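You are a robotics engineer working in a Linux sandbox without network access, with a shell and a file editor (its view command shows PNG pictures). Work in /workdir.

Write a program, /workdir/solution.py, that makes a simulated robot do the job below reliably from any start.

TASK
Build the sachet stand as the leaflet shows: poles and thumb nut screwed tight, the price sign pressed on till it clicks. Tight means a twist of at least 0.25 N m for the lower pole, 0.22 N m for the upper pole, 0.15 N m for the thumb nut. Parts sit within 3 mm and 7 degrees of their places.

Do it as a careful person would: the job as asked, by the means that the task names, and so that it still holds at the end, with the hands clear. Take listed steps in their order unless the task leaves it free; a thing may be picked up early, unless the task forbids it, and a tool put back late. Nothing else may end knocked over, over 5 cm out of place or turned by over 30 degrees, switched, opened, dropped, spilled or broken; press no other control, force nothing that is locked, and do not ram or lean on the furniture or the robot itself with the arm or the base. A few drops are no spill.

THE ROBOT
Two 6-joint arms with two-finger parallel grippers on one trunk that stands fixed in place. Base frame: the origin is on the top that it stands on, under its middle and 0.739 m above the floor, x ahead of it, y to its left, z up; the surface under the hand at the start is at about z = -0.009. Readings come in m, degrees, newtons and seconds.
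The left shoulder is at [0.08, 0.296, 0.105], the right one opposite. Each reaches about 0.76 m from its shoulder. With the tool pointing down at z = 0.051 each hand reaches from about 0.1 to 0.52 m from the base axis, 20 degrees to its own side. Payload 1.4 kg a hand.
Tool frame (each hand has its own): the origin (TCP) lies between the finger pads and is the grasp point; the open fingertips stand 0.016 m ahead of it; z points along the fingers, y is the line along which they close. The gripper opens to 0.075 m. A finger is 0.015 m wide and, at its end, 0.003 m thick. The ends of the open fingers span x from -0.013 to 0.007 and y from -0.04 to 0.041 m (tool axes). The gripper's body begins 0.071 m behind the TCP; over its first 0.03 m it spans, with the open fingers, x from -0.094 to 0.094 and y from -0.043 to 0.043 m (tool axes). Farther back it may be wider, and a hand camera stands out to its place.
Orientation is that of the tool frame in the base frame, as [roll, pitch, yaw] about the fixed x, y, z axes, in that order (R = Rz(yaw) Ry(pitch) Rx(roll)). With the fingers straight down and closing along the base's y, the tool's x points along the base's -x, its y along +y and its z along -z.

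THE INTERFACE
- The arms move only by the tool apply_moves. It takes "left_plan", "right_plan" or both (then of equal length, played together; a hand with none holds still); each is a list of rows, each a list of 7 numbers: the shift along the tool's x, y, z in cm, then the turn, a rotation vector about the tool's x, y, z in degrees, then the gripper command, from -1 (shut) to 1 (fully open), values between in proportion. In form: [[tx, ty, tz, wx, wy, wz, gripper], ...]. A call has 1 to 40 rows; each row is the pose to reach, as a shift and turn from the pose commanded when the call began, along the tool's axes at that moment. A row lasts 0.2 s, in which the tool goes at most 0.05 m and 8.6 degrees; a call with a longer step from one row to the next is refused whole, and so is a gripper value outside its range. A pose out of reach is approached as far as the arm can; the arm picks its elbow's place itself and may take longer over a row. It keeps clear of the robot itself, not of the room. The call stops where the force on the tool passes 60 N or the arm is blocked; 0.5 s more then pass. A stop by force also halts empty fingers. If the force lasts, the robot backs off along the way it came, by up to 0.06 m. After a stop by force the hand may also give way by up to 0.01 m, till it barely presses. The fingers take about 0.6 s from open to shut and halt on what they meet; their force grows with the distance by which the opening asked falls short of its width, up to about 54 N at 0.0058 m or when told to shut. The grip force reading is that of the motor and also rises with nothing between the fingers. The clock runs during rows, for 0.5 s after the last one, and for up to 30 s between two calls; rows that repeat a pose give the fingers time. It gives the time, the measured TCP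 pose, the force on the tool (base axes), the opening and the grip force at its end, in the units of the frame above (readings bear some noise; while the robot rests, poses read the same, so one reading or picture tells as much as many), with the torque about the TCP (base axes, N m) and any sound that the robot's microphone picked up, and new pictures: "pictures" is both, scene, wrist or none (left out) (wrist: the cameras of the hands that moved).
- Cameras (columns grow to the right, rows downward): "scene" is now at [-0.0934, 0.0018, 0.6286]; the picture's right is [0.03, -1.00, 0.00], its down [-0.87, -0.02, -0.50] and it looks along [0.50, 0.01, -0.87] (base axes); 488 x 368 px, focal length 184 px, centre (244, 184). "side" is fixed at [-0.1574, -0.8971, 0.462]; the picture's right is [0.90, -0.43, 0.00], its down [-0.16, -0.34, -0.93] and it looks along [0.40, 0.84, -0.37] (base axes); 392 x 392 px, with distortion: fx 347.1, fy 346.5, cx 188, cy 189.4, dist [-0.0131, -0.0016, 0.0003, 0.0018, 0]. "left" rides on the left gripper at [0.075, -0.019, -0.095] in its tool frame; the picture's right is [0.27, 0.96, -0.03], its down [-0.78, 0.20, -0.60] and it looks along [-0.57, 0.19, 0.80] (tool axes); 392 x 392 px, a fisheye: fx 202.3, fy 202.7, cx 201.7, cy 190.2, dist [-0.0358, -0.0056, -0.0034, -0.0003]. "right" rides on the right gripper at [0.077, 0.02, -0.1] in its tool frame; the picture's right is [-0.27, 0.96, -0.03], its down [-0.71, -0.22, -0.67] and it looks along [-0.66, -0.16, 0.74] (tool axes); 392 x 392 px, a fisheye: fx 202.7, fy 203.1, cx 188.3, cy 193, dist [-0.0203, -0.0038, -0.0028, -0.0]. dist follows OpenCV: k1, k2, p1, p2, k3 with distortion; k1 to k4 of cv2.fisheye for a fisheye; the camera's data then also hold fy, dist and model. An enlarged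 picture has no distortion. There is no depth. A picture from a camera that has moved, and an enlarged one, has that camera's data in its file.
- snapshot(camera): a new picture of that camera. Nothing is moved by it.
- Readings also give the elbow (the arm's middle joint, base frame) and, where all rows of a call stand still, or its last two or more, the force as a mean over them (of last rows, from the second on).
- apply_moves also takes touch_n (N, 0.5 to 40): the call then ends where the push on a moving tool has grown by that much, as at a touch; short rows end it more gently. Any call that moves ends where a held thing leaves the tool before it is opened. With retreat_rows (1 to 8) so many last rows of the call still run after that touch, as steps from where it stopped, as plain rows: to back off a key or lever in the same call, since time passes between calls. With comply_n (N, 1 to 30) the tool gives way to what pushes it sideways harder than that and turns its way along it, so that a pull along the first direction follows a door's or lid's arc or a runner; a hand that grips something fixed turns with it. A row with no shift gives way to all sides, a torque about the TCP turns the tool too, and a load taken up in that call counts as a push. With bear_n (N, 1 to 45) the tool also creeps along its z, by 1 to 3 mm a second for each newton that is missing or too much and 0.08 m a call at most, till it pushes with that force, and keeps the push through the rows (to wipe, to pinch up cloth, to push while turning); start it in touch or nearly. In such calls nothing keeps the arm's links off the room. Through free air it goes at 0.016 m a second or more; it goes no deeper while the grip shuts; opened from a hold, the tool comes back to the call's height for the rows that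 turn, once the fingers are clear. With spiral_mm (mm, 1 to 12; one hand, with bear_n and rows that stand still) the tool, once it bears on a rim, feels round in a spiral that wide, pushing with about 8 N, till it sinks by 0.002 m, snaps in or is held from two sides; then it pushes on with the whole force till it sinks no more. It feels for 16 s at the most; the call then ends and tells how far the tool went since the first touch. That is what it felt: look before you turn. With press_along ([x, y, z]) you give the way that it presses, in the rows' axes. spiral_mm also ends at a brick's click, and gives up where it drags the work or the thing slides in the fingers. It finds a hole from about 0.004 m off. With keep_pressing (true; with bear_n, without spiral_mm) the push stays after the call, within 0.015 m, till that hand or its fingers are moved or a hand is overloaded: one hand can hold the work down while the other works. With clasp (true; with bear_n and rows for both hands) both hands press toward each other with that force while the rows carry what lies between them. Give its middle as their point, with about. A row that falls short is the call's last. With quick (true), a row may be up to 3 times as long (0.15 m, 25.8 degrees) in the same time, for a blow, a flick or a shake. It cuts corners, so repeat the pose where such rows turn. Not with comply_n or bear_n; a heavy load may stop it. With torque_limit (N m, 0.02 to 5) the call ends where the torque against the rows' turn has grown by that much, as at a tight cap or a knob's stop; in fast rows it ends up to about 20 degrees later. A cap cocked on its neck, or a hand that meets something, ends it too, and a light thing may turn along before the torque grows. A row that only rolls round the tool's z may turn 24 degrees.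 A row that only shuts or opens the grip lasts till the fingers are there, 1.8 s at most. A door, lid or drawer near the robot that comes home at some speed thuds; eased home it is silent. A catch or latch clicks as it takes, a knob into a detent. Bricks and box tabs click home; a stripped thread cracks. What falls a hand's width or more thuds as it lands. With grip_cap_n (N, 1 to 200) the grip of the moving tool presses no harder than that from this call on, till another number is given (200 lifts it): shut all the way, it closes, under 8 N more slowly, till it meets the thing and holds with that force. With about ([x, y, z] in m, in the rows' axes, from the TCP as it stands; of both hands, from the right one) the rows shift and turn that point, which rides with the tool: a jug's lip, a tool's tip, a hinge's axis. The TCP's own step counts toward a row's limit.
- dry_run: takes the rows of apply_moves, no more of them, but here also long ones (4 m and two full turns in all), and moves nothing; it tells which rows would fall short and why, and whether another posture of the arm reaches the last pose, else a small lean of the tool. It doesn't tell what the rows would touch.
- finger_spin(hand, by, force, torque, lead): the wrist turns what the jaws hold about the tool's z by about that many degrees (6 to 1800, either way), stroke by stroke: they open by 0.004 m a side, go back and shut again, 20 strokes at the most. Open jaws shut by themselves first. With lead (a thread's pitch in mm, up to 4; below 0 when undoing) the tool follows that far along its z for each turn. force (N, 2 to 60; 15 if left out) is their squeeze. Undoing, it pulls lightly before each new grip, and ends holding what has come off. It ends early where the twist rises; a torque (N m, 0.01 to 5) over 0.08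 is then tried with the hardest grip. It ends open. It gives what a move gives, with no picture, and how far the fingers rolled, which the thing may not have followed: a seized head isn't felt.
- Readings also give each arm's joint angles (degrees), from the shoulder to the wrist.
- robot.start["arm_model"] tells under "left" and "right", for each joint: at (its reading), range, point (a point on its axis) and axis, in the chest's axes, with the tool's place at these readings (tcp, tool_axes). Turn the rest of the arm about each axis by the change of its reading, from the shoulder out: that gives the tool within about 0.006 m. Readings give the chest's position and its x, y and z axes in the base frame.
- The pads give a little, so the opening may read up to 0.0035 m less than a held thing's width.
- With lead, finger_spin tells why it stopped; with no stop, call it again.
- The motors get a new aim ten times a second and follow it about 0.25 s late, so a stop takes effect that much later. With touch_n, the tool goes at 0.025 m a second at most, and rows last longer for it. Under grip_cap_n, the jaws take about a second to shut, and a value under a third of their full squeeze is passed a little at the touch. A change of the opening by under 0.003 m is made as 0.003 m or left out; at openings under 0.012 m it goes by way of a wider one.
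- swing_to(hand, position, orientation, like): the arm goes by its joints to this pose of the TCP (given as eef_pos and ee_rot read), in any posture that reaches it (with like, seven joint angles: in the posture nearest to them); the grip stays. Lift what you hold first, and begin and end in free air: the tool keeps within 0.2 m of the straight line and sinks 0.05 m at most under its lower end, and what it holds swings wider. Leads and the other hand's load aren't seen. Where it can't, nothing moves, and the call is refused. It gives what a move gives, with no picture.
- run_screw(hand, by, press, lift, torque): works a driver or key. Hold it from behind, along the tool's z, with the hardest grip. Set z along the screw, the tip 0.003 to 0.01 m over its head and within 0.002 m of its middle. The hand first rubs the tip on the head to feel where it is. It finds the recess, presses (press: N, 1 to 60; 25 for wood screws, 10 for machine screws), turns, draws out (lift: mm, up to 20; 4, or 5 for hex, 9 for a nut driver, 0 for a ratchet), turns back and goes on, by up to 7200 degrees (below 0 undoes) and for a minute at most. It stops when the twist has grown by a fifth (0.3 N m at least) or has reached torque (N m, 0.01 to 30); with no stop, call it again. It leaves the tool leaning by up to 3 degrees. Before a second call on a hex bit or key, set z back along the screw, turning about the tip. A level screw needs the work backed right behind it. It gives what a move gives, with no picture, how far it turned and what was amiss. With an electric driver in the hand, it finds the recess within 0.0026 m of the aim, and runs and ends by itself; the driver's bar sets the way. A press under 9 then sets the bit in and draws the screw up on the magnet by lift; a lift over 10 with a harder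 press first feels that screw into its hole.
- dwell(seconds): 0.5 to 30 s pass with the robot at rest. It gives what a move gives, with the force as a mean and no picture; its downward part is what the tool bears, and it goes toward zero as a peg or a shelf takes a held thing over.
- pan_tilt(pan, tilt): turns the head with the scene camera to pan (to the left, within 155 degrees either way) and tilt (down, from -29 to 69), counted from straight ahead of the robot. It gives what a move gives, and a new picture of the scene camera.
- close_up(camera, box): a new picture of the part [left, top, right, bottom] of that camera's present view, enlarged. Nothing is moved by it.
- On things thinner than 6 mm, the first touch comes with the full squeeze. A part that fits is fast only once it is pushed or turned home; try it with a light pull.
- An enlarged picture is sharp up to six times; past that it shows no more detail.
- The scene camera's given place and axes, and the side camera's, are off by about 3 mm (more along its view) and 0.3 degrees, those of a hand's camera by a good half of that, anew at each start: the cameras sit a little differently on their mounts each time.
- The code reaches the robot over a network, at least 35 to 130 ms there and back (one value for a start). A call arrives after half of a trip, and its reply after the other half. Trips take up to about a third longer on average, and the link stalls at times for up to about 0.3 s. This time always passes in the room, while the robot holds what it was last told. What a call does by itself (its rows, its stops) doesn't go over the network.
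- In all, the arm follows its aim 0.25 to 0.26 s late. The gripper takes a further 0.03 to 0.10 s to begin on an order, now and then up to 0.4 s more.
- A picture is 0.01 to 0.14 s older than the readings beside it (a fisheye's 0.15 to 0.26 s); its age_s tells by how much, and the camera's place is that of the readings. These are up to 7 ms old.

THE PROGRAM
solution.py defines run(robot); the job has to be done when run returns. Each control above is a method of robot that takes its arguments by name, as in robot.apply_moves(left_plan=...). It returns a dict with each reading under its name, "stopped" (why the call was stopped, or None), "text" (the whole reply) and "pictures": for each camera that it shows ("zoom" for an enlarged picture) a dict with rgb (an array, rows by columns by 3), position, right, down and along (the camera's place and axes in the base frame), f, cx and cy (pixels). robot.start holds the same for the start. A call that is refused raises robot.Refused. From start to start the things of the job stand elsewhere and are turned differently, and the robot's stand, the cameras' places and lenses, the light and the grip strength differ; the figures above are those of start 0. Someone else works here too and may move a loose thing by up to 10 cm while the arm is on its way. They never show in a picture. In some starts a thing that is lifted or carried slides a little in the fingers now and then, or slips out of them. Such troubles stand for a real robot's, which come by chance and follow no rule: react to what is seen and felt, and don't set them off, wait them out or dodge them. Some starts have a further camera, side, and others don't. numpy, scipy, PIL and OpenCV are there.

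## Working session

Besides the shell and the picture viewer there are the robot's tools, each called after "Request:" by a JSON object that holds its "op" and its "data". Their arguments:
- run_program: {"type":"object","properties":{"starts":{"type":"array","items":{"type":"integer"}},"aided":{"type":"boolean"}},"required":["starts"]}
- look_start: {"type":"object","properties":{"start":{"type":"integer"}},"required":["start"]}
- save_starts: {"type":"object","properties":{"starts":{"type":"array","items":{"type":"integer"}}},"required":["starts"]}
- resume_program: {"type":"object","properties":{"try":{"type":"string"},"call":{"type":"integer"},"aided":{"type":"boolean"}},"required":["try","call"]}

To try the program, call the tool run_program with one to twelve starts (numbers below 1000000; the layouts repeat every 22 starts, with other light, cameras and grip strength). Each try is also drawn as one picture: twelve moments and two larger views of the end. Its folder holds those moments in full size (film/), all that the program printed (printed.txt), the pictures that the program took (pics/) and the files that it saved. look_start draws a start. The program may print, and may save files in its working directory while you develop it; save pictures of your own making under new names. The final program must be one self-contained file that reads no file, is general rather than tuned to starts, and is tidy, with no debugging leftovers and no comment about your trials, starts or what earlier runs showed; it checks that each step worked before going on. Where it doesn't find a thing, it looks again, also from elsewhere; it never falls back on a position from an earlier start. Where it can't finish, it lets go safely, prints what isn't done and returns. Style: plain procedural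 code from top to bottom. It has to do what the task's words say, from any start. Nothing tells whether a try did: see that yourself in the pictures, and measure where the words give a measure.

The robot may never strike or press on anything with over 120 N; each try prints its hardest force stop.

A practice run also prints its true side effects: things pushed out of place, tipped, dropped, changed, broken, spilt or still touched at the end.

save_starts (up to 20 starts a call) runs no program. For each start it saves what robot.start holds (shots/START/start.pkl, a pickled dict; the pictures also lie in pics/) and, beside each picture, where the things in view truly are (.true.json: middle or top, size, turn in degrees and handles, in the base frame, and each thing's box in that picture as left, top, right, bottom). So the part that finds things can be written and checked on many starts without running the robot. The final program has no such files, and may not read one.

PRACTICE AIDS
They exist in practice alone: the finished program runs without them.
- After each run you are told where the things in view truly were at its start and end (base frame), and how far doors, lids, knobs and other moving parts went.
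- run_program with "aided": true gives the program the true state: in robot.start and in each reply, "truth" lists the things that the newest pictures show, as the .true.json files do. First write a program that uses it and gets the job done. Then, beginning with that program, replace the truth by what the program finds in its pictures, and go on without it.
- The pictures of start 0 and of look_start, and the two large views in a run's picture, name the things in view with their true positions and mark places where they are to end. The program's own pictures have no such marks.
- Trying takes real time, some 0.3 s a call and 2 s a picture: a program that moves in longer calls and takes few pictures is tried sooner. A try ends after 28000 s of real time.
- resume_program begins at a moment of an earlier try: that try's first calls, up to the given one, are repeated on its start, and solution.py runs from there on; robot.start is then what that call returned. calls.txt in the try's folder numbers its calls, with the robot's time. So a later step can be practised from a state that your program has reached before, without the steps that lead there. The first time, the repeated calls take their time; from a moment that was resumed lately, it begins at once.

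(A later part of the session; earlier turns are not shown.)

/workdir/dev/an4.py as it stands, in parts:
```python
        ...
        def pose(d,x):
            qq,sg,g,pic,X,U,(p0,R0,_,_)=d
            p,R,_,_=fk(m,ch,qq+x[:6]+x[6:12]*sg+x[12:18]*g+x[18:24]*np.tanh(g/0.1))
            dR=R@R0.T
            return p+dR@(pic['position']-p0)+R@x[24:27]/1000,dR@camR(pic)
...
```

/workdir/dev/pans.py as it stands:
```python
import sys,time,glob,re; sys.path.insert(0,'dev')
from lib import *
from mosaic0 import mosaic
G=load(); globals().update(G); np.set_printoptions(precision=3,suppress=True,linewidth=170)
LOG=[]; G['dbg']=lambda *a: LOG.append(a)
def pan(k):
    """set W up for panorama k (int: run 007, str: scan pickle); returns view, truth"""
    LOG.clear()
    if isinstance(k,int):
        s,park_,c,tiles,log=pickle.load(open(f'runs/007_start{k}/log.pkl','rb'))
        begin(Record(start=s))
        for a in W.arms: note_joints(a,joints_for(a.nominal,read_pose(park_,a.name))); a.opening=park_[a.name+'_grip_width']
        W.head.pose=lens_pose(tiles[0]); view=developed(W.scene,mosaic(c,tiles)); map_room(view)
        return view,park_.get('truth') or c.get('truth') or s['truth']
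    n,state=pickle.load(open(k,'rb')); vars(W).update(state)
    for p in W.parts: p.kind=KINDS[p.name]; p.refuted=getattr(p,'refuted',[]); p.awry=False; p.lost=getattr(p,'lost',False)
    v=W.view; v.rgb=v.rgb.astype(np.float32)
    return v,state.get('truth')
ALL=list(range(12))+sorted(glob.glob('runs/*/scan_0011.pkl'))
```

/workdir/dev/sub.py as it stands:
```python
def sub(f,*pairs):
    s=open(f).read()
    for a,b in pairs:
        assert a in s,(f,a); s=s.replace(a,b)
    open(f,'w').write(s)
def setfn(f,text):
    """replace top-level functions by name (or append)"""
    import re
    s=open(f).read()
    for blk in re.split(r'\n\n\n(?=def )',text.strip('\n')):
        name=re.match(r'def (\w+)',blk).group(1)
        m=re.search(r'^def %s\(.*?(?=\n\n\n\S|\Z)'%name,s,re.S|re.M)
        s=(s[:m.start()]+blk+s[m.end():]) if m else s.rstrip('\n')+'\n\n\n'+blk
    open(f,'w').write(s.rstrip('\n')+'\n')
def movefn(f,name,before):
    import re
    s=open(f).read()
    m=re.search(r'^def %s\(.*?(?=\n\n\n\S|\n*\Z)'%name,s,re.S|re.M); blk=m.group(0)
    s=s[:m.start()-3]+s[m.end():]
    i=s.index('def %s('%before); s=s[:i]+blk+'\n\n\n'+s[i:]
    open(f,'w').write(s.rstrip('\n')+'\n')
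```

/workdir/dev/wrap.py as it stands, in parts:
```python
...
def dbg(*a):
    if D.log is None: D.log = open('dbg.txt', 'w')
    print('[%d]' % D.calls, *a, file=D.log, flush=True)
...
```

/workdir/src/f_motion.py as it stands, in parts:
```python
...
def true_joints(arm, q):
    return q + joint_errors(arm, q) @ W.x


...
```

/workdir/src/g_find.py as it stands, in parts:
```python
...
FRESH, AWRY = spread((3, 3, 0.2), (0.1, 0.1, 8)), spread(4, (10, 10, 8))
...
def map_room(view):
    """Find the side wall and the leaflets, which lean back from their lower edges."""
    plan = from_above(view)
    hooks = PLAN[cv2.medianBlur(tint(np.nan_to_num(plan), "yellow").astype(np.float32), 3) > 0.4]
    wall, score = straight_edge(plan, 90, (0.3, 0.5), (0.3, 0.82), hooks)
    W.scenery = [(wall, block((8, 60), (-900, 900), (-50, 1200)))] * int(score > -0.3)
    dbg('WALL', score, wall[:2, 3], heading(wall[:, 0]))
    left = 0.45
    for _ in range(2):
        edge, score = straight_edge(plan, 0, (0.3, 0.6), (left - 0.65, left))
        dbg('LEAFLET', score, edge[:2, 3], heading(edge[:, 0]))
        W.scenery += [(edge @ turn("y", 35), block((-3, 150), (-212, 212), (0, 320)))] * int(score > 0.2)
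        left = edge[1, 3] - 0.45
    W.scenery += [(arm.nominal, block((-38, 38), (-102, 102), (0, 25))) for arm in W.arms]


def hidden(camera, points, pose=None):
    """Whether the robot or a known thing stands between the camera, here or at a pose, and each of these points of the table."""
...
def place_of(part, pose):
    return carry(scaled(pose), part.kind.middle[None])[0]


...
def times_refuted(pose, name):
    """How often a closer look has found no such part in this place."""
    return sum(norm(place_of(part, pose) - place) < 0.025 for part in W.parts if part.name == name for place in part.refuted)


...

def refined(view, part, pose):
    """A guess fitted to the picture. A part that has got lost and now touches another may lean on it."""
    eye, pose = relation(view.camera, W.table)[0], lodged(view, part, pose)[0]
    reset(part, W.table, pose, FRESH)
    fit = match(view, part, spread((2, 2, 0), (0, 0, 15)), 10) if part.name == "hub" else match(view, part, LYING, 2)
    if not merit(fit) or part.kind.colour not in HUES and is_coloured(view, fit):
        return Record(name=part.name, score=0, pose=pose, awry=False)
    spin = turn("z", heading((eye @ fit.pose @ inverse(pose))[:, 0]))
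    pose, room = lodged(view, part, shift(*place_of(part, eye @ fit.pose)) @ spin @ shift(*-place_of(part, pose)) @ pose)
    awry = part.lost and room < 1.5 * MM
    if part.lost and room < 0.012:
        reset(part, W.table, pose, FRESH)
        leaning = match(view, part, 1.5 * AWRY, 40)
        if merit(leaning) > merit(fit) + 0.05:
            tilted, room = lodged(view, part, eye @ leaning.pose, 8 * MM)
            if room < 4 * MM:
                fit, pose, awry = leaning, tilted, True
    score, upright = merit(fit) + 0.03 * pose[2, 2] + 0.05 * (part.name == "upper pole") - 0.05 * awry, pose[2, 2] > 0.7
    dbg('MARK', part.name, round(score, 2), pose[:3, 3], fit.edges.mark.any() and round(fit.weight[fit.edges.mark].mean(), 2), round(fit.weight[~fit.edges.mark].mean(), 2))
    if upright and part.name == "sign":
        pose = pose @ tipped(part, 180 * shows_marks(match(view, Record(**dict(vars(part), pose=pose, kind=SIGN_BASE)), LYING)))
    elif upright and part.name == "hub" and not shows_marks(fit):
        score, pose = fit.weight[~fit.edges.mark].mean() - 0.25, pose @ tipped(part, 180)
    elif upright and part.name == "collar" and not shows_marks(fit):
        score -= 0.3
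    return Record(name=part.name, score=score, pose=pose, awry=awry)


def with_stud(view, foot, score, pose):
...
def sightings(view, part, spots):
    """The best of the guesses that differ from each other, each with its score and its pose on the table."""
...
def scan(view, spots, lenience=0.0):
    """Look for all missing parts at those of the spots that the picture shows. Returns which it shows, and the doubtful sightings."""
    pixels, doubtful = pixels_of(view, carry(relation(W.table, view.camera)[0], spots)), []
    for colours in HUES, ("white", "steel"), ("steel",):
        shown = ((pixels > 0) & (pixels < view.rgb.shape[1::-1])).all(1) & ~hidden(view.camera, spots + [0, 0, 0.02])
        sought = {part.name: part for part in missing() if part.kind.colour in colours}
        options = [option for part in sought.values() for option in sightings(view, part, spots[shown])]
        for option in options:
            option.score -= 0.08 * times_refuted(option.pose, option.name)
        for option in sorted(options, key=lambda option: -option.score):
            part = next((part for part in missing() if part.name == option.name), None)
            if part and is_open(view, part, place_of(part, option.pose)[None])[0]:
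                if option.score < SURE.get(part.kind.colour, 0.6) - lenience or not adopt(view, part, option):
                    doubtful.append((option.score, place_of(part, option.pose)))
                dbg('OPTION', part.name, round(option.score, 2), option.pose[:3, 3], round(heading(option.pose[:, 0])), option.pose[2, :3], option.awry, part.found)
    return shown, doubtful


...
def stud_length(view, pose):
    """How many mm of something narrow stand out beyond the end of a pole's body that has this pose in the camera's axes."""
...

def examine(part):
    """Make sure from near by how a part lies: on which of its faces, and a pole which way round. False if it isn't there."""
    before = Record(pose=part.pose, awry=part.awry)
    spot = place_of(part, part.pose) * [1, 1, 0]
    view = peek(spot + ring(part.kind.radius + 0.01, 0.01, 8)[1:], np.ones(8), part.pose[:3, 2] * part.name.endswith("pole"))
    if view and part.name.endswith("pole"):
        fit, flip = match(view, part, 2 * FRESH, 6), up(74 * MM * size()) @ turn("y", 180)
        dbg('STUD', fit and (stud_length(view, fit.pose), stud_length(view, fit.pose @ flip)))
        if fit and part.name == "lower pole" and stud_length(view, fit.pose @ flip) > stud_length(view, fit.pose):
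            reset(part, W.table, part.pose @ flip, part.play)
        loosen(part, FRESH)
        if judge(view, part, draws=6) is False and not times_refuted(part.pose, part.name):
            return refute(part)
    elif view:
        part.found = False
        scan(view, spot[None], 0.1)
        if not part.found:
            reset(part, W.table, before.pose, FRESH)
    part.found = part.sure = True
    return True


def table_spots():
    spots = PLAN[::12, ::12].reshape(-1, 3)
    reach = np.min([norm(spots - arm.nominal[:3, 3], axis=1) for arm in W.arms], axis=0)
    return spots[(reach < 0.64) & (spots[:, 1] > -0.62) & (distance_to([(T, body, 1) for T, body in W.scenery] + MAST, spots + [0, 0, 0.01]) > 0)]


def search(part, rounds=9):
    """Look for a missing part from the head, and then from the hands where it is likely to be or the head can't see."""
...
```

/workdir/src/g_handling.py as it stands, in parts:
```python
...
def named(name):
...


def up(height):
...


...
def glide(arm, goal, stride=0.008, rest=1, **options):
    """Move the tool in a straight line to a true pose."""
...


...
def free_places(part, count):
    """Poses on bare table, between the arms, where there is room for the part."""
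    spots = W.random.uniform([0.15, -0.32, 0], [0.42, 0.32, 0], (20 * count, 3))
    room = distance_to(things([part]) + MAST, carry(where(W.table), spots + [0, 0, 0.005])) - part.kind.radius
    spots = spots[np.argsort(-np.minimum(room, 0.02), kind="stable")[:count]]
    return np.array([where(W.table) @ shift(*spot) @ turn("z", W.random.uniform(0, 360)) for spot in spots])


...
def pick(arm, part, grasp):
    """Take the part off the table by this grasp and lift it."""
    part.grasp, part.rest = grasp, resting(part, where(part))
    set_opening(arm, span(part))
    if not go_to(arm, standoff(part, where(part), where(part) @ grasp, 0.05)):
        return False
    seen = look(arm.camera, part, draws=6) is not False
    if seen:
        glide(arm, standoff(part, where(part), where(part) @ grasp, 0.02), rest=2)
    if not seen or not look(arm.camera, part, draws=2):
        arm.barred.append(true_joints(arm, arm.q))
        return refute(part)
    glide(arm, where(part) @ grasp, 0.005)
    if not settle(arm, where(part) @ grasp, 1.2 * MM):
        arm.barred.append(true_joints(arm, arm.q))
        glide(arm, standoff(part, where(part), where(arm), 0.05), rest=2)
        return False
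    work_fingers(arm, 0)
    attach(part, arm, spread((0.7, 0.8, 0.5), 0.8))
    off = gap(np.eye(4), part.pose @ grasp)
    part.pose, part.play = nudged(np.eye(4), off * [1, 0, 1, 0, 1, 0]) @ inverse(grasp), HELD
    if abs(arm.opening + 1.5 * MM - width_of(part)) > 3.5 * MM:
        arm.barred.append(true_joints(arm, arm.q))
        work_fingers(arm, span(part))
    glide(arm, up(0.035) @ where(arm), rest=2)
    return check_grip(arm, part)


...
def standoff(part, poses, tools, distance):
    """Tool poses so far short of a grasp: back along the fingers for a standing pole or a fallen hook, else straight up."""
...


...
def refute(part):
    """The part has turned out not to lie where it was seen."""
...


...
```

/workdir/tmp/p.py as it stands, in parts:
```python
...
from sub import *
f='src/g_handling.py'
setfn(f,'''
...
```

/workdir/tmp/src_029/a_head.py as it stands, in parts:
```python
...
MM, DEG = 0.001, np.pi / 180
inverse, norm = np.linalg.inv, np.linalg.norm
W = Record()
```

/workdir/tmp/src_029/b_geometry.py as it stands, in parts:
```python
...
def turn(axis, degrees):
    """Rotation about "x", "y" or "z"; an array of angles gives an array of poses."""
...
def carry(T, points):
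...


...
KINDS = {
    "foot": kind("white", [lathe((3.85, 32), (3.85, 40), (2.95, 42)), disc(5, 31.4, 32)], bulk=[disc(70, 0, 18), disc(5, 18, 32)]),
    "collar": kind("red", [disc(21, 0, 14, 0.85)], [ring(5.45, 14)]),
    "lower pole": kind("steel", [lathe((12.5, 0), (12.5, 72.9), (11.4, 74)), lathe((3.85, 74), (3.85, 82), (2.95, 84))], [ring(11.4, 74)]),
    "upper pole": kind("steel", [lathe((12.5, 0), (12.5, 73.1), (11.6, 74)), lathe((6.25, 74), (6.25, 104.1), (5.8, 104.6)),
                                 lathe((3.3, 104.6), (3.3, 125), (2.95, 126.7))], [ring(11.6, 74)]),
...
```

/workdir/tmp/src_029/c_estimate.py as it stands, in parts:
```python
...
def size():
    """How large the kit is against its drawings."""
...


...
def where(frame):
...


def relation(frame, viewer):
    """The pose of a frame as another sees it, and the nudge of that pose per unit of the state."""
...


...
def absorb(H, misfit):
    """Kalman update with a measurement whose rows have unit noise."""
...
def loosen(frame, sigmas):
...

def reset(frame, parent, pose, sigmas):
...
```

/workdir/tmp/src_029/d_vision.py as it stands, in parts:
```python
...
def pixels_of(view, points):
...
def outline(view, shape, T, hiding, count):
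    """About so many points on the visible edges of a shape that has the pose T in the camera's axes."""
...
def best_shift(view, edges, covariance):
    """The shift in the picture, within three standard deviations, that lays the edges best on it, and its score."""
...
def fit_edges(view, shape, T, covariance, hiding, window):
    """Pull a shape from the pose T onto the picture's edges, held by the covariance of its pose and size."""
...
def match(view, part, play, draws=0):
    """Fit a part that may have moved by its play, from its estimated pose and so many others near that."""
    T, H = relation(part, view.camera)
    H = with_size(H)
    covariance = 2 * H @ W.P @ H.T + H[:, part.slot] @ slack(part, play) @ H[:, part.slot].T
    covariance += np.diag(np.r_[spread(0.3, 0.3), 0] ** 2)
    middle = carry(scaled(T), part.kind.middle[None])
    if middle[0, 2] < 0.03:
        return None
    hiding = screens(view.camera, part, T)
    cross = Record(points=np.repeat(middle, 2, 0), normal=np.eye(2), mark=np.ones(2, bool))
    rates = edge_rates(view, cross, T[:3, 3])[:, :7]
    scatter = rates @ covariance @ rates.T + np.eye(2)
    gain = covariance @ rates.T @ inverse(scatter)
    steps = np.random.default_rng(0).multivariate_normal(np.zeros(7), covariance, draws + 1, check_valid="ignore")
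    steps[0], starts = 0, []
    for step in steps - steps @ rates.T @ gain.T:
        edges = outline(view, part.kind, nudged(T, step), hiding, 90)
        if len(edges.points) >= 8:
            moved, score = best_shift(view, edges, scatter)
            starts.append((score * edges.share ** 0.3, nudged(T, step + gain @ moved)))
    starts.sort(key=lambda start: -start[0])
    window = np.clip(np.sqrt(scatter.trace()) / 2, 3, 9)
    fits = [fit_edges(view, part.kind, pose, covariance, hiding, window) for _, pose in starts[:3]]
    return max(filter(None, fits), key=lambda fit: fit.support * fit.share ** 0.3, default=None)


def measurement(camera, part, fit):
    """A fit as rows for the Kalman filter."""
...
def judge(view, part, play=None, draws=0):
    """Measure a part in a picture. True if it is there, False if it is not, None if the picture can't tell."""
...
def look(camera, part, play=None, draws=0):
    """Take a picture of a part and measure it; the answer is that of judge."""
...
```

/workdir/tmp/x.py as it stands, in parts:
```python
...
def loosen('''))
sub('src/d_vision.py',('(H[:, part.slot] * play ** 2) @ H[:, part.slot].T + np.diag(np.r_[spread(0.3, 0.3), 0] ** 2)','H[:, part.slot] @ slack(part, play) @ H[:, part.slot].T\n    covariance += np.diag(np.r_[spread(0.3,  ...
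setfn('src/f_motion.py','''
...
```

View /workdir/tmp/a.png

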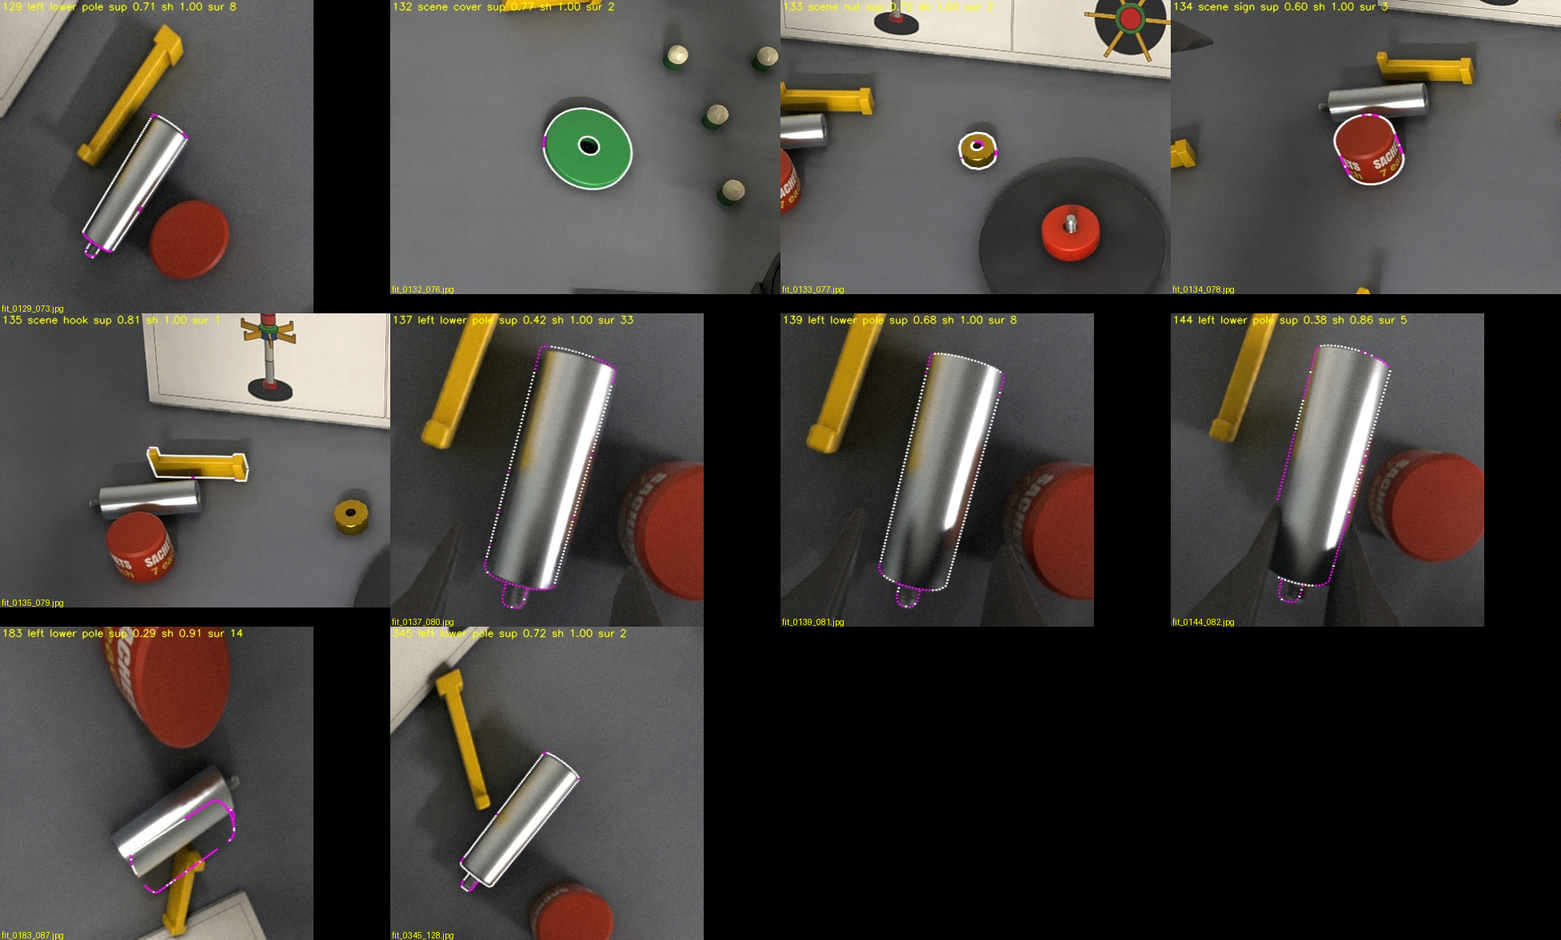

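```bash
cd /workdir && grep -n "def begin" -A40 src/c_estimate.py && python - <<'E'
import sys; sys.path.insert(0,'dev')
from sub import *
sub('src/d_vision.py',
('''    fits = [fit_edges(view, part.kind, pose, covariance, hiding, window) for _, pose in starts[:3]]
''','''    fits = [fit_edges(view, part.kind, pose, covariance, hiding, window) for _, pose in starts[:3]]
    fits += [fit_edges(view, part.kind, pose, covariance, hiding, 2.5) for _, pose in starts[:1] if window > 4]
'''))
E
cat > dev/tp.py <<'E'
from pans import *
def runs_on(view, part, T):
    beyond = [outline(view, KINDS['lower pole'], T @ up(z), [], 60) for z in (-0.08, 0.08)]
    return max([best_shift(view, edges, np.eye(2))[1] for edges in beyond if len(edges.points) > 20], default=0)
for k in ALL[int(sys.argv[1])::2][::2]:
    view,T=pan(k); scan(view,table_spots()); p=named('lower pole'); eye=relation(W.table,view.camera)[0]
    p.found=False; true=place_of(p,p.pose); spots=table_spots(); px=pixels_of(view,carry(eye,spots))
    shown=((px>0)&(px<view.rgb.shape[1::-1])).all(1)&~hidden(view.camera,spots+[0,0,.02])
    O=sorted(sightings(view,p,spots[shown]),key=lambda o:-o.score); out=[]; done=[]
    for o in O:
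        m=place_of(p,o.pose)
        if o.score>.35 and all(norm(m-d)>.03 for d in done): done.append(m); out.append('%.2f/%.2f (%.2f %.2f %d)'%(o.score,runs_on(view,p,eye@o.pose),*m[:2],o.pose[2,2]>.5))
    print(str(k)[5:-14] or k,' '.join(out).replace('0.','.'),flush=True)
E
time ./par dev/tp.py
```

```text
139:def begin(robot):
140-    """Set up the estimate from the first readings."""
141-    W.robot, W.reply, W.frames, W.arms, W.scenery, W.clutter = robot, robot.start, [], [], [], []
142-    W.stand_seen, W.clicked = True, False
143-    W.x, W.P, W.random = np.zeros(1), np.array([[0.04 ** 2]]), np.random.default_rng(0)
144-    W.table = add_frame(None, shift(0, 0, -0.005), spread((0, 0, 7), 0))
145-    W.parts = [add_frame(W.table, np.eye(4), LYING, name=name, kind=KINDS[name], found=False, sure=False, faint=False, lost=False,
146-                         awry=False, refuted=[], play=LYING, grasp=np.eye(4)) for name in [*KINDS] + ["hook"] * 5]
147-    pictures = robot.start["pictures"]
148-    W.head = add_frame(None, lens_pose(pictures["scene"]), spread(0, 0))
149-    W.scene = add_frame(W.head, np.eye(4), spread((3, 3, 5), 0.3), name="scene")
150-    for name, side in (("left", 1), ("right", -1)):
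151-        arm = Record(name=name, side=side, nominal=shift(0.06, 0.3 * side, 0), aim=read_pose(robot.start, name),
152-                     sense=np.zeros(6), drag=np.zeros((2, 6)), grip=1.0, gripped=1.0, barred=[], opening=robot.start[name + "_grip_width"],
153-                     offset=add_unknowns([1.3, 1.2, 1.2, 3, 3, 3]), sag=add_unknowns([0, 1, 1, 1.3, 1.3, 1.3]),
154-                     backlash=add_unknowns([0.07] * 6), loose=add_unknowns(LOOSE))
155-        W.x[arm.sag], W.x[arm.backlash] = [0, 1.2, 0.6, 2.2, 2.2, 2.2], -0.1
156-        arm.q = joints_for(arm.nominal, arm.aim)
157-        arm.base = add_frame(None, arm.nominal, spread((9, 7, 5), 0.5))
158-        arm.camera = add_frame(arm, inverse(arm.aim) @ lens_pose(pictures[name]), spread(2, 0.2), name=name)
159-        W.arms.append(arm)
160-    for camera in (W.scene, W.arms[0].camera, W.arms[1].camera):
161-        camera.lens = pictures[camera.name]
0 .76/.27 (.21 -.13 0) .54/.31 (.06 -.20 0) .51/.32 (-.06 .19 0) .49/.35 (-.05 .02 0) .47/.51 (-.05 .07 0) .47/.47 (.50 .04 0)
4 .72/.19 (.28 -.25 0) .52/.15 (-.07 .20 0)
8 .69/.19 (.26 -.13 0) .51/.27 (.55 -.54 0) .51/.27 (-.03 -.01 0) .44/.38 (.45 -.14 0) .41/.35 (.52 -.54 0)
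019_start11 .73/.20 (.44 .08 0) .60/.49 (.47 .08 0) .56/.55 (-.00 -.34 0) .49/.47 (.62 -.50 0) .48/.46 (.52 -.48 0)
020_start23 .74/.23 (.28 .19 0) .61/.42 (.50 -.12 0)
020_start27 .75/.31 (.56 -.04 0) .59/.59 (.58 .43 0) .51/.66 (-.00 -.23 0) .50/.80 (-.00 -.27 0) .48/.26 (.33 -.47 0) .48/.47 (.52 -.29 0) .48/.36 (.49 -.60 0) .42/.11 (-.00 -.04 0)
020_start31 .59/.21 (.31 .24 0) .51/.25 (.41 -.56 0) .48/.25 (.59 -.59 0) .45/.39 (.45 -.55 0) .42/.15 (-.00 -.04 0)
022_start45 .74/.17 (.28 .20 0) .58/.38 (.50 -.11 0)
022_start49 .70/.33 (.55 -.04 0) .51/.45 (.50 -.42 0) .50/.37 (.49 -.60 0) .47/.53 (.54 .10 0) .43/.38 (.48 -.29 0) .43/.23 (.33 -.48 0)
022_start53 .69/.29 (.31 .24 0) .52/.43 (-.03 .49 0) .48/.30 (.41 -.56 0) .46/.37 (.44 -.54 0)
023_start67 .74/.27 (.28 .19 0) .64/.48 (.49 -.12 0) .47/.30 (-.06 .01 0)
023_start71 .69/.31 (.55 -.04 0) .52/.43 (.03 -.24 0) .50/.22 (.33 -.47 0) .47/.54 (.00 -.33 0) .45/.63 (.00 -.27 0) .43/.36 (.50 -.60 0) .39/.09 (-.00 -.04 0) .38/.46 (.51 -.40 0)
023_start75 .60/.27 (.30 .24 0) .51/.30 (.40 -.56 0) .47/.44 (.44 -.56 0) .43/.23 (.00 -.04 0) .43/.37 (.01 -.25 0)
024_start67 .74/.26 (.28 .19 0) .62/.44 (.49 -.12 0)
024_start77 .70/.25 (.45 .08 0) .57/.41 (.48 .09 0) .49/.52 (.52 -.49 0)
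025_start75 .60/.27 (.31 .24 0) .50/.29 (.40 -.56 0) .47/.44 (.44 -.56 0) .43/.23 (.00 -.04 0) .42/.33 (.01 -.24 0)
026_start89 .73/.21 (.28 .19 0) .59/.39 (.50 -.12 0) .46/.48 (.50 -.17 0)
026_start93 .74/.35 (.55 -.04 0) .52/.52 (.50 -.41 0) .51/.53 (.00 -.36 0) .47/.42 (.48 -.29 0) .46/.39 (.49 -.61 0) .46/.46 (.00 -.33 0) .43/.29 (.33 -.47 0)
026_start97 .73/.21 (.31 .24 0) .51/.43 (.63 -.39 0) .51/.19 (.41 -.55 0) .50/.36 (.00 -.36 0) .49/.70 (.62 -.42 0)
027_start90 .82/.18 (.30 .25 0) .54/.46 (.47 -.55 0) .37/.41 (.48 .21 0)
027_start96 .66/.17 (.26 -.13 0) .60/.81 (-.07 -.10 0) .51/.55 (.55 -.61 0) .44/.51 (.55 -.50 0) .40/.40 (.63 -.52 0)
028_start90 .82/.18 (.30 .25 0) .54/.46 (.47 -.55 0) .37/.41 (.48 .21 0)
028_start97 .62/.20 (.31 .24 0) .51/.43 (.63 -.39 0) .51/.19 (.41 -.55 0) .50/.36 (.00 -.36 0) .49/.70 (.62 -.42 0)
029_start15 .75/.41 (.47 .10 0) .58/.27 (.49 .08 0) .49/.55 (.46 -.53 0) .49/.59 (.01 -.28 0) .48/.46 (.01 -.32 0)
029_start19 .65/.27 (.44 .30 0) .56/.49 (.45 -.60 0) .55/.47 (.49 -.50 0) .53/.57 (.45 -.57 0)
1 .71/.31 (.28 .20 0) .59/.45 (.51 -.14 0) .56/.48 (.51 -.11 0) .48/.66 (.59 -.56 0)
5 .73/.26 (.55 -.04 0) .50/.48 (.50 -.39 0) .47/.08 (.33 -.47 0) .45/.46 (.51 -.28 0) .42/.45 (.55 .21 0)
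9 .63/.29 (.30 .24 0) .48/.35 (-.06 .01 0) .43/.33 (.44 -.54 0)
019_start3 .67/.23 (.34 .37 0) .51/.35 (.63 -.54 0) .46/.44 (.49 -.52 0) .42/.36 (.01 -.36 0)
020_start24 .82/.18 (.30 .25 0) .46/.39 (.48 .18 0) .39/.13 (-.01 .04 0) .37/.35 (.48 .21 0)
020_start28 .64/.26 (.44 .17 0) .57/.39 (-.06 .12 0) .49/.74 (-.05 .18 0)
020_start32 .72/.19 (.38 .36 0) .51/.49 (.42 -.49 0) .51/.17 (-.05 .30 0) .50/.35 (.50 -.60 0)
022_start46 .77/.17 (.30 .25 0) .55/.47 (.69 -.26 0) .39/.43 (.48 .21 0)
022_start50 .65/.20 (.44 .17 0) .48/.50 (.46 -.58 0) .46/.36 (.47 -.20 0) .42/.44 (-.07 .07 0)
022_start54 .72/.24 (.38 .35 0) .56/.23 (-.04 .29 0) .55/.14 (.11 -.61 0) .50/.50 (.42 -.48 0) .46/.47 (.46 -.56 0) .41/.52 (.41 -.56 0)
023_start68 .80/.14 (.28 .25 0) .53/.46 (.46 -.54 0) .44/.36 (.47 .19 0)
023_start72 .73/.28 (.43 .18 0) .59/.58 (-.00 -.32 0) .55/.62 (-.00 -.36 0) .49/.50 (.46 -.58 0)
023_start76 .82/.13 (.37 .34 0) .51/.47 (.42 -.49 0) .45/.43 (.58 .14 0) .38/.13 (-.00 -.04 0)
024_start69 .69/.19 (.33 .37 0) .53/.45 (-.07 .14 0) .41/.34 (.68 -.30 0) .38/.72 (-.05 .23 0)
025_start66 .73/.24 (.21 -.13 0) .49/.48 (.51 -.22 0) .49/.39 (-.00 -.33 0) .49/.36 (.00 -.36 0) .45/.45 (.51 .06 0) .41/.20 (-.01 -.04 0) .35/.70 (-.03 .24 0)
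025_start76 .80/.15 (.37 .34 0) .57/.40 (.58 .14 0) .42/.49 (.42 -.48 0) .39/.36 (.51 .05 0) .36/.12 (-.00 -.04 0)
026_start90 .81/.18 (.30 .25 0) .54/.46 (.47 -.55 0) .37/.41 (.48 .21 0)
026_start94 .74/.21 (.42 .17 0) .49/.48 (.45 -.58 0) .42/.35 (.46 -.18 0) .41/.36 (-.03 .38 0) .36/.14 (-.03 .42 0)
026_start98 .73/.17 (.39 .35 0) .56/.35 (.69 -.30 0) .46/.33 (.68 -.33 0) .44/.35 (-.06 .08 0) .43/.34 (-.05 .12 0)
027_start92 .72/.23 (.27 -.26 0) .51/.42 (.00 -.33 0) .50/.81 (-.03 .25 0)
027_start97 .56/.22 (.31 .24 0) .55/.52 (.63 -.35 0) .51/.44 (.63 -.39 0) .50/.18 (.41 -.55 0) .50/.38 (.00 -.36 0) .48/.69 (.62 -.42 0) .41/.15 (-.01 -.04 0)
028_start92 .73/.23 (.27 -.26 0) .52/.42 (.00 -.33 0) .49/.82 (-.03 .25 0)
029_start12 .71/.21 (.23 -.28 0) .42/.35 (-.03 .40 0) .39/.33 (.00 .45 0)
029_start16 .53/.69 (-.00 -.23 0) .49/.47 (.52 -.38 0) .45/.39 (.52 -.58 0) .44/.33 (.33 -.36 0) .42/.26 (.60 -.21 0)
029_start20 .66/.27 (.25 -.19 0) .58/.45 (.03 -.36 0) .51/.36 (.63 -.42 0) .48/.29 (.40 -.57 0) .47/.42 (.47 -.58 0) .47/.41 (.44 -.55 0) .40/.35 (.41 -.54 0)
real	9m24.593s
user	18m33.752s
sys	0m2.005s
```

```bash
cd /workdir && python - <<'E'
import glob,re
rows=[]
for f in sorted(glob.glob('runs/02[3-9]*/dbg.txt')):
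    L=open(f).read().split('\n')
    for i,l in enumerate(L):
        if ' STUD ' in l:
            s=[float(x) for x in re.findall(r'\(([\d.]+)\)',l)]
            a=re.search(r'(\w+) pole sup (\S+) sh (\S+)',L[i-1]); b=re.search(r'sup (\S+)',L[i+1])
            if a and s: rows.append((float(b.group(1)) if b else 0,float(a.group(2)),a.group(1)[0],round(max(s)),round(min(s)),f[5:8]+'_'+f.split('start')[1][:-8]))
rows.sort()
print(len(rows)); print(' | '.join('%.2f %.2f %s %d/%d %s'%r for r in rows[:45]).replace('0.','.'))
print([ (r[3],r[4]) for r in rows[45:] if r[3]-r[4]<4])
E
```

```text
112
.08 .08 l 1/0 029_16 | .08 .11 u 5/3 026_89 | .09 .10 l 0/0 029_16 | .10 .13 u 4/3 026_89 | .11 .18 u 17/0 026_89 | .12 .15 l 1/0 029_16 | .13 .14 u 15/0 026_89 | .15 .20 u 0/0 026_89 | .16 .15 u 8/8 026_89 | .16 .46 l 0/0 029_19 | .17 .18 u 0/0 026_89 | .19 .50 l 0/0 029_16 | .21 .23 u 13/12 026_89 | .24 .24 l 2/0 029_16 | .25 .54 l 12/7 023_73 | .28 .42 l 0/0 029_19 | .29 .22 l 5/3 029_19 | .30 .30 l 0/0 023_73 | .30 .30 l 3/0 029_16 | .33 .44 l 15/0 029_16 | .33 .61 l 9/0 029_12 | .38 .44 l 0/0 029_19 | .41 .32 l 2/1 029_16 | .41 .42 l 7/0 029_12 | .42 .40 l 0/0 023_73 | .42 .40 l 10/0 023_73 | .42 .43 l 14/0 026_88 | .42 .54 l 15/0 027_88 | .43 .43 l 2/0 029_16 | .43 .43 l 3/1 029_16 | .44 .44 l 0/0 029_19 | .44 .45 l 0/0 029_16 | .46 .20 l 5/0 029_16 | .46 .21 l 6/4 029_19 | .46 .21 l 18/16 029_19 | .49 .49 l 2/0 029_16 | .49 .49 l 10/0 028_90 | .49 .51 l 12/6 023_71 | .50 .48 l 9/3 029_13 | .51 .47 l 12/0 029_12 | .53 .48 l 7/1 024_77 | .53 .53 l 12/2 023_68 | .53 .53 l 14/0 028_88 | .53 .54 l 11/1 026_93 | .54 .68 l 11/1 026_95
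[(7, 4), (3, 2), (3, 0), (12, 9)]
```

```bash
cd /workdir && python - <<'E'
import sys; sys.path.insert(0,'dev')
from sub import *
sub('src/c_estimate.py',('W.stand_seen, W.clicked = True, False','W.stand_seen, W.clicked, W.border = True, False, -0.6'))
sub('src/g_find.py',
('''        left = edge[1, 3] - 0.45
''','''        left = edge[1, 3] - 0.45
        W.border = max(W.border, left - 0.05) if score > 0.5 else W.border
'''),
('''    """Find the side wall and the leaflets, which lean back from their lower edges."""''','''    """Find the side wall and the leaflets, which lean back from their lower edges. The right one's kit lies beyond the border."""'''),
('''def refined(view''','''def runs_on(view, pose):
    """How plainly the sides of a supposed pole go on beyond its ends, as the edges of larger things do."""
    beyond = [outline(view, KINDS["lower pole"], pose @ up(z), [], 60) for z in (-0.08, 0.08)]
    return max([0] + [best_shift(view, edges, np.eye(2))[1] - 0.3 for edges in beyond if len(edges.points) > 20])


def refined(view'''),
('''        score -= 0.3
    return Record''','''        score -= 0.3
    elif part.name == "lower pole":
        score -= runs_on(view, fit.pose)
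    return Record'''),
('''            option.score -= 0.08 * times_refuted(option.pose, option.name)
''','''            afield = max(0, W.border - option.pose[1, 3], 0.02 - option.pose[0, 3])
            option.score -= 0.08 * times_refuted(option.pose, option.name) + 1.5 * afield
'''),
('''def examine(part):''','''def confirm_pole(view, part):
    """Whether a near picture bears out a supposed pole. It also tells at which end the stud is."""
    fit, flip = match(view, part, 2 * FRESH, 12), up(74 * MM * size()) @ turn("y", 180)
    lead = fit and stud_length(view, fit.pose) - stud_length(view, fit.pose @ flip)
    dbg('STUD', lead)
    if not fit or fit.support + 0.025 * min(abs(lead), 6) < 0.55 - 0.07 * times_refuted(part.pose, part.name):
        return False
    loosen(part, 2 * FRESH)
    absorb(*measurement(view.camera, part, fit))
    if part.name == "lower pole" and lead < 0:
        reset(part, W.table, part.pose @ flip, np.maximum(part.play, FRESH / 2))
        judge(view, part, draws=6)
    return True


def examine(part):'''),
('''        fit, flip = match(view, part, 2 * FRESH, 6), up(74 * MM * size()) @ turn("y", 180)
        dbg('STUD', fit and (stud_length(view, fit.pose), stud_length(view, fit.pose @ flip)))
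        if fit and part.name == "lower pole" and stud_length(view, fit.pose @ flip) > stud_length(view, fit.pose):
            reset(part, W.table, part.pose @ flip, part.play)
        loosen(part, FRESH)
        if judge(view, part, draws=6) is False and not times_refuted(part.pose, part.name):
''','''        if not confirm_pole(view, part):
'''))
sub('src/g_handling.py',
('W.random.uniform([0.15, -0.32, 0]','W.random.uniform([0.15, max(-0.32, W.border + 0.05), 0]'),
('''    seen = look(arm.camera, part, draws=6) is not False
    if seen:
        glide(arm, standoff(part, where(part), where(part) @ grasp, 0.02), rest=2)
    if not seen or not look(arm.camera, part, draws=2):
        arm.barred.append(true_joints(arm, arm.q))
        return refute(part)
''','''    seen = look(arm.camera, part, draws=6)
    if seen is not False:
        glide(arm, standoff(part, where(part), where(part) @ grasp, 0.02), rest=2)
        seen = look(arm.camera, part, draws=2)
    if not seen:
        arm.barred.append(true_joints(arm, arm.q))
        return seen is False and refute(part)
'''))
E
cat > dev/tp.py <<'E'
from pans import *
for k in sys.argv[2:][int(sys.argv[1])::2]:
    view,T=pan(k); W.border=W.scenery[1][0][1,3]-.5; scan(view,table_spots())
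    print(k[5:],[(l[1],l[2],l[3][:2].round(2).tolist(),l[-2],l[-1]) for l in LOG if l[0]=='OPTION'][:4],flush=True)
E
./par dev/tp.py runs/029_start19/scan_0{159,194,207,249,374}.pkl runs/029_start16/scan_0011.pkl | sed 's/np.float..//g; s/np\.//g'; ls runs/029_start16/scan* | head -5
```

```text
029_start19/scan_0159.pkl [('lower pole', (0.66), [0.47, 0.25], True_, False), ('lower pole', (0.62), [0.46, 0.32], True_, True)]
029_start19/scan_0207.pkl [('lower pole', (0.54), [0.47, 0.25], True_, False), ('lower pole', (0.53), [0.46, 0.32], True_, False), ('lower pole', (0.15), [0.43, -0.52], False_, False), ('lower pole', (0.04), [0.46, -0.56], False_, False)]
029_start19/scan_0374.pkl [('lower pole', (0.57), [0.47, 0.25], True_, True)]
029_start19/scan_0194.pkl [('lower pole', (0.56), [0.47, 0.25], True_, False), ('lower pole', (0.53), [0.46, 0.32], True_, True)]
029_start19/scan_0249.pkl [('lower pole', (0.55), [0.47, 0.25], True_, False), ('lower pole', (0.55), [0.46, 0.32], True_, True)]
029_start16/scan_0011.pkl [('hook', (0.91), [0.11, 0.2], False, True), ('hook', (0.9), [0.23, 0.17], False, True), ('collar', (0.9), [0.27, -0.06], False, True), ('cover', (0.87), [0.18, 0.1], False, True)]
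runs/029_start16/scan_0011.pkl
runs/029_start16/scan_0050.pkl
runs/029_start16/scan_0060.pkl
runs/029_start16/scan_0062.pkl
runs/029_start16/scan_0070.pkl
```

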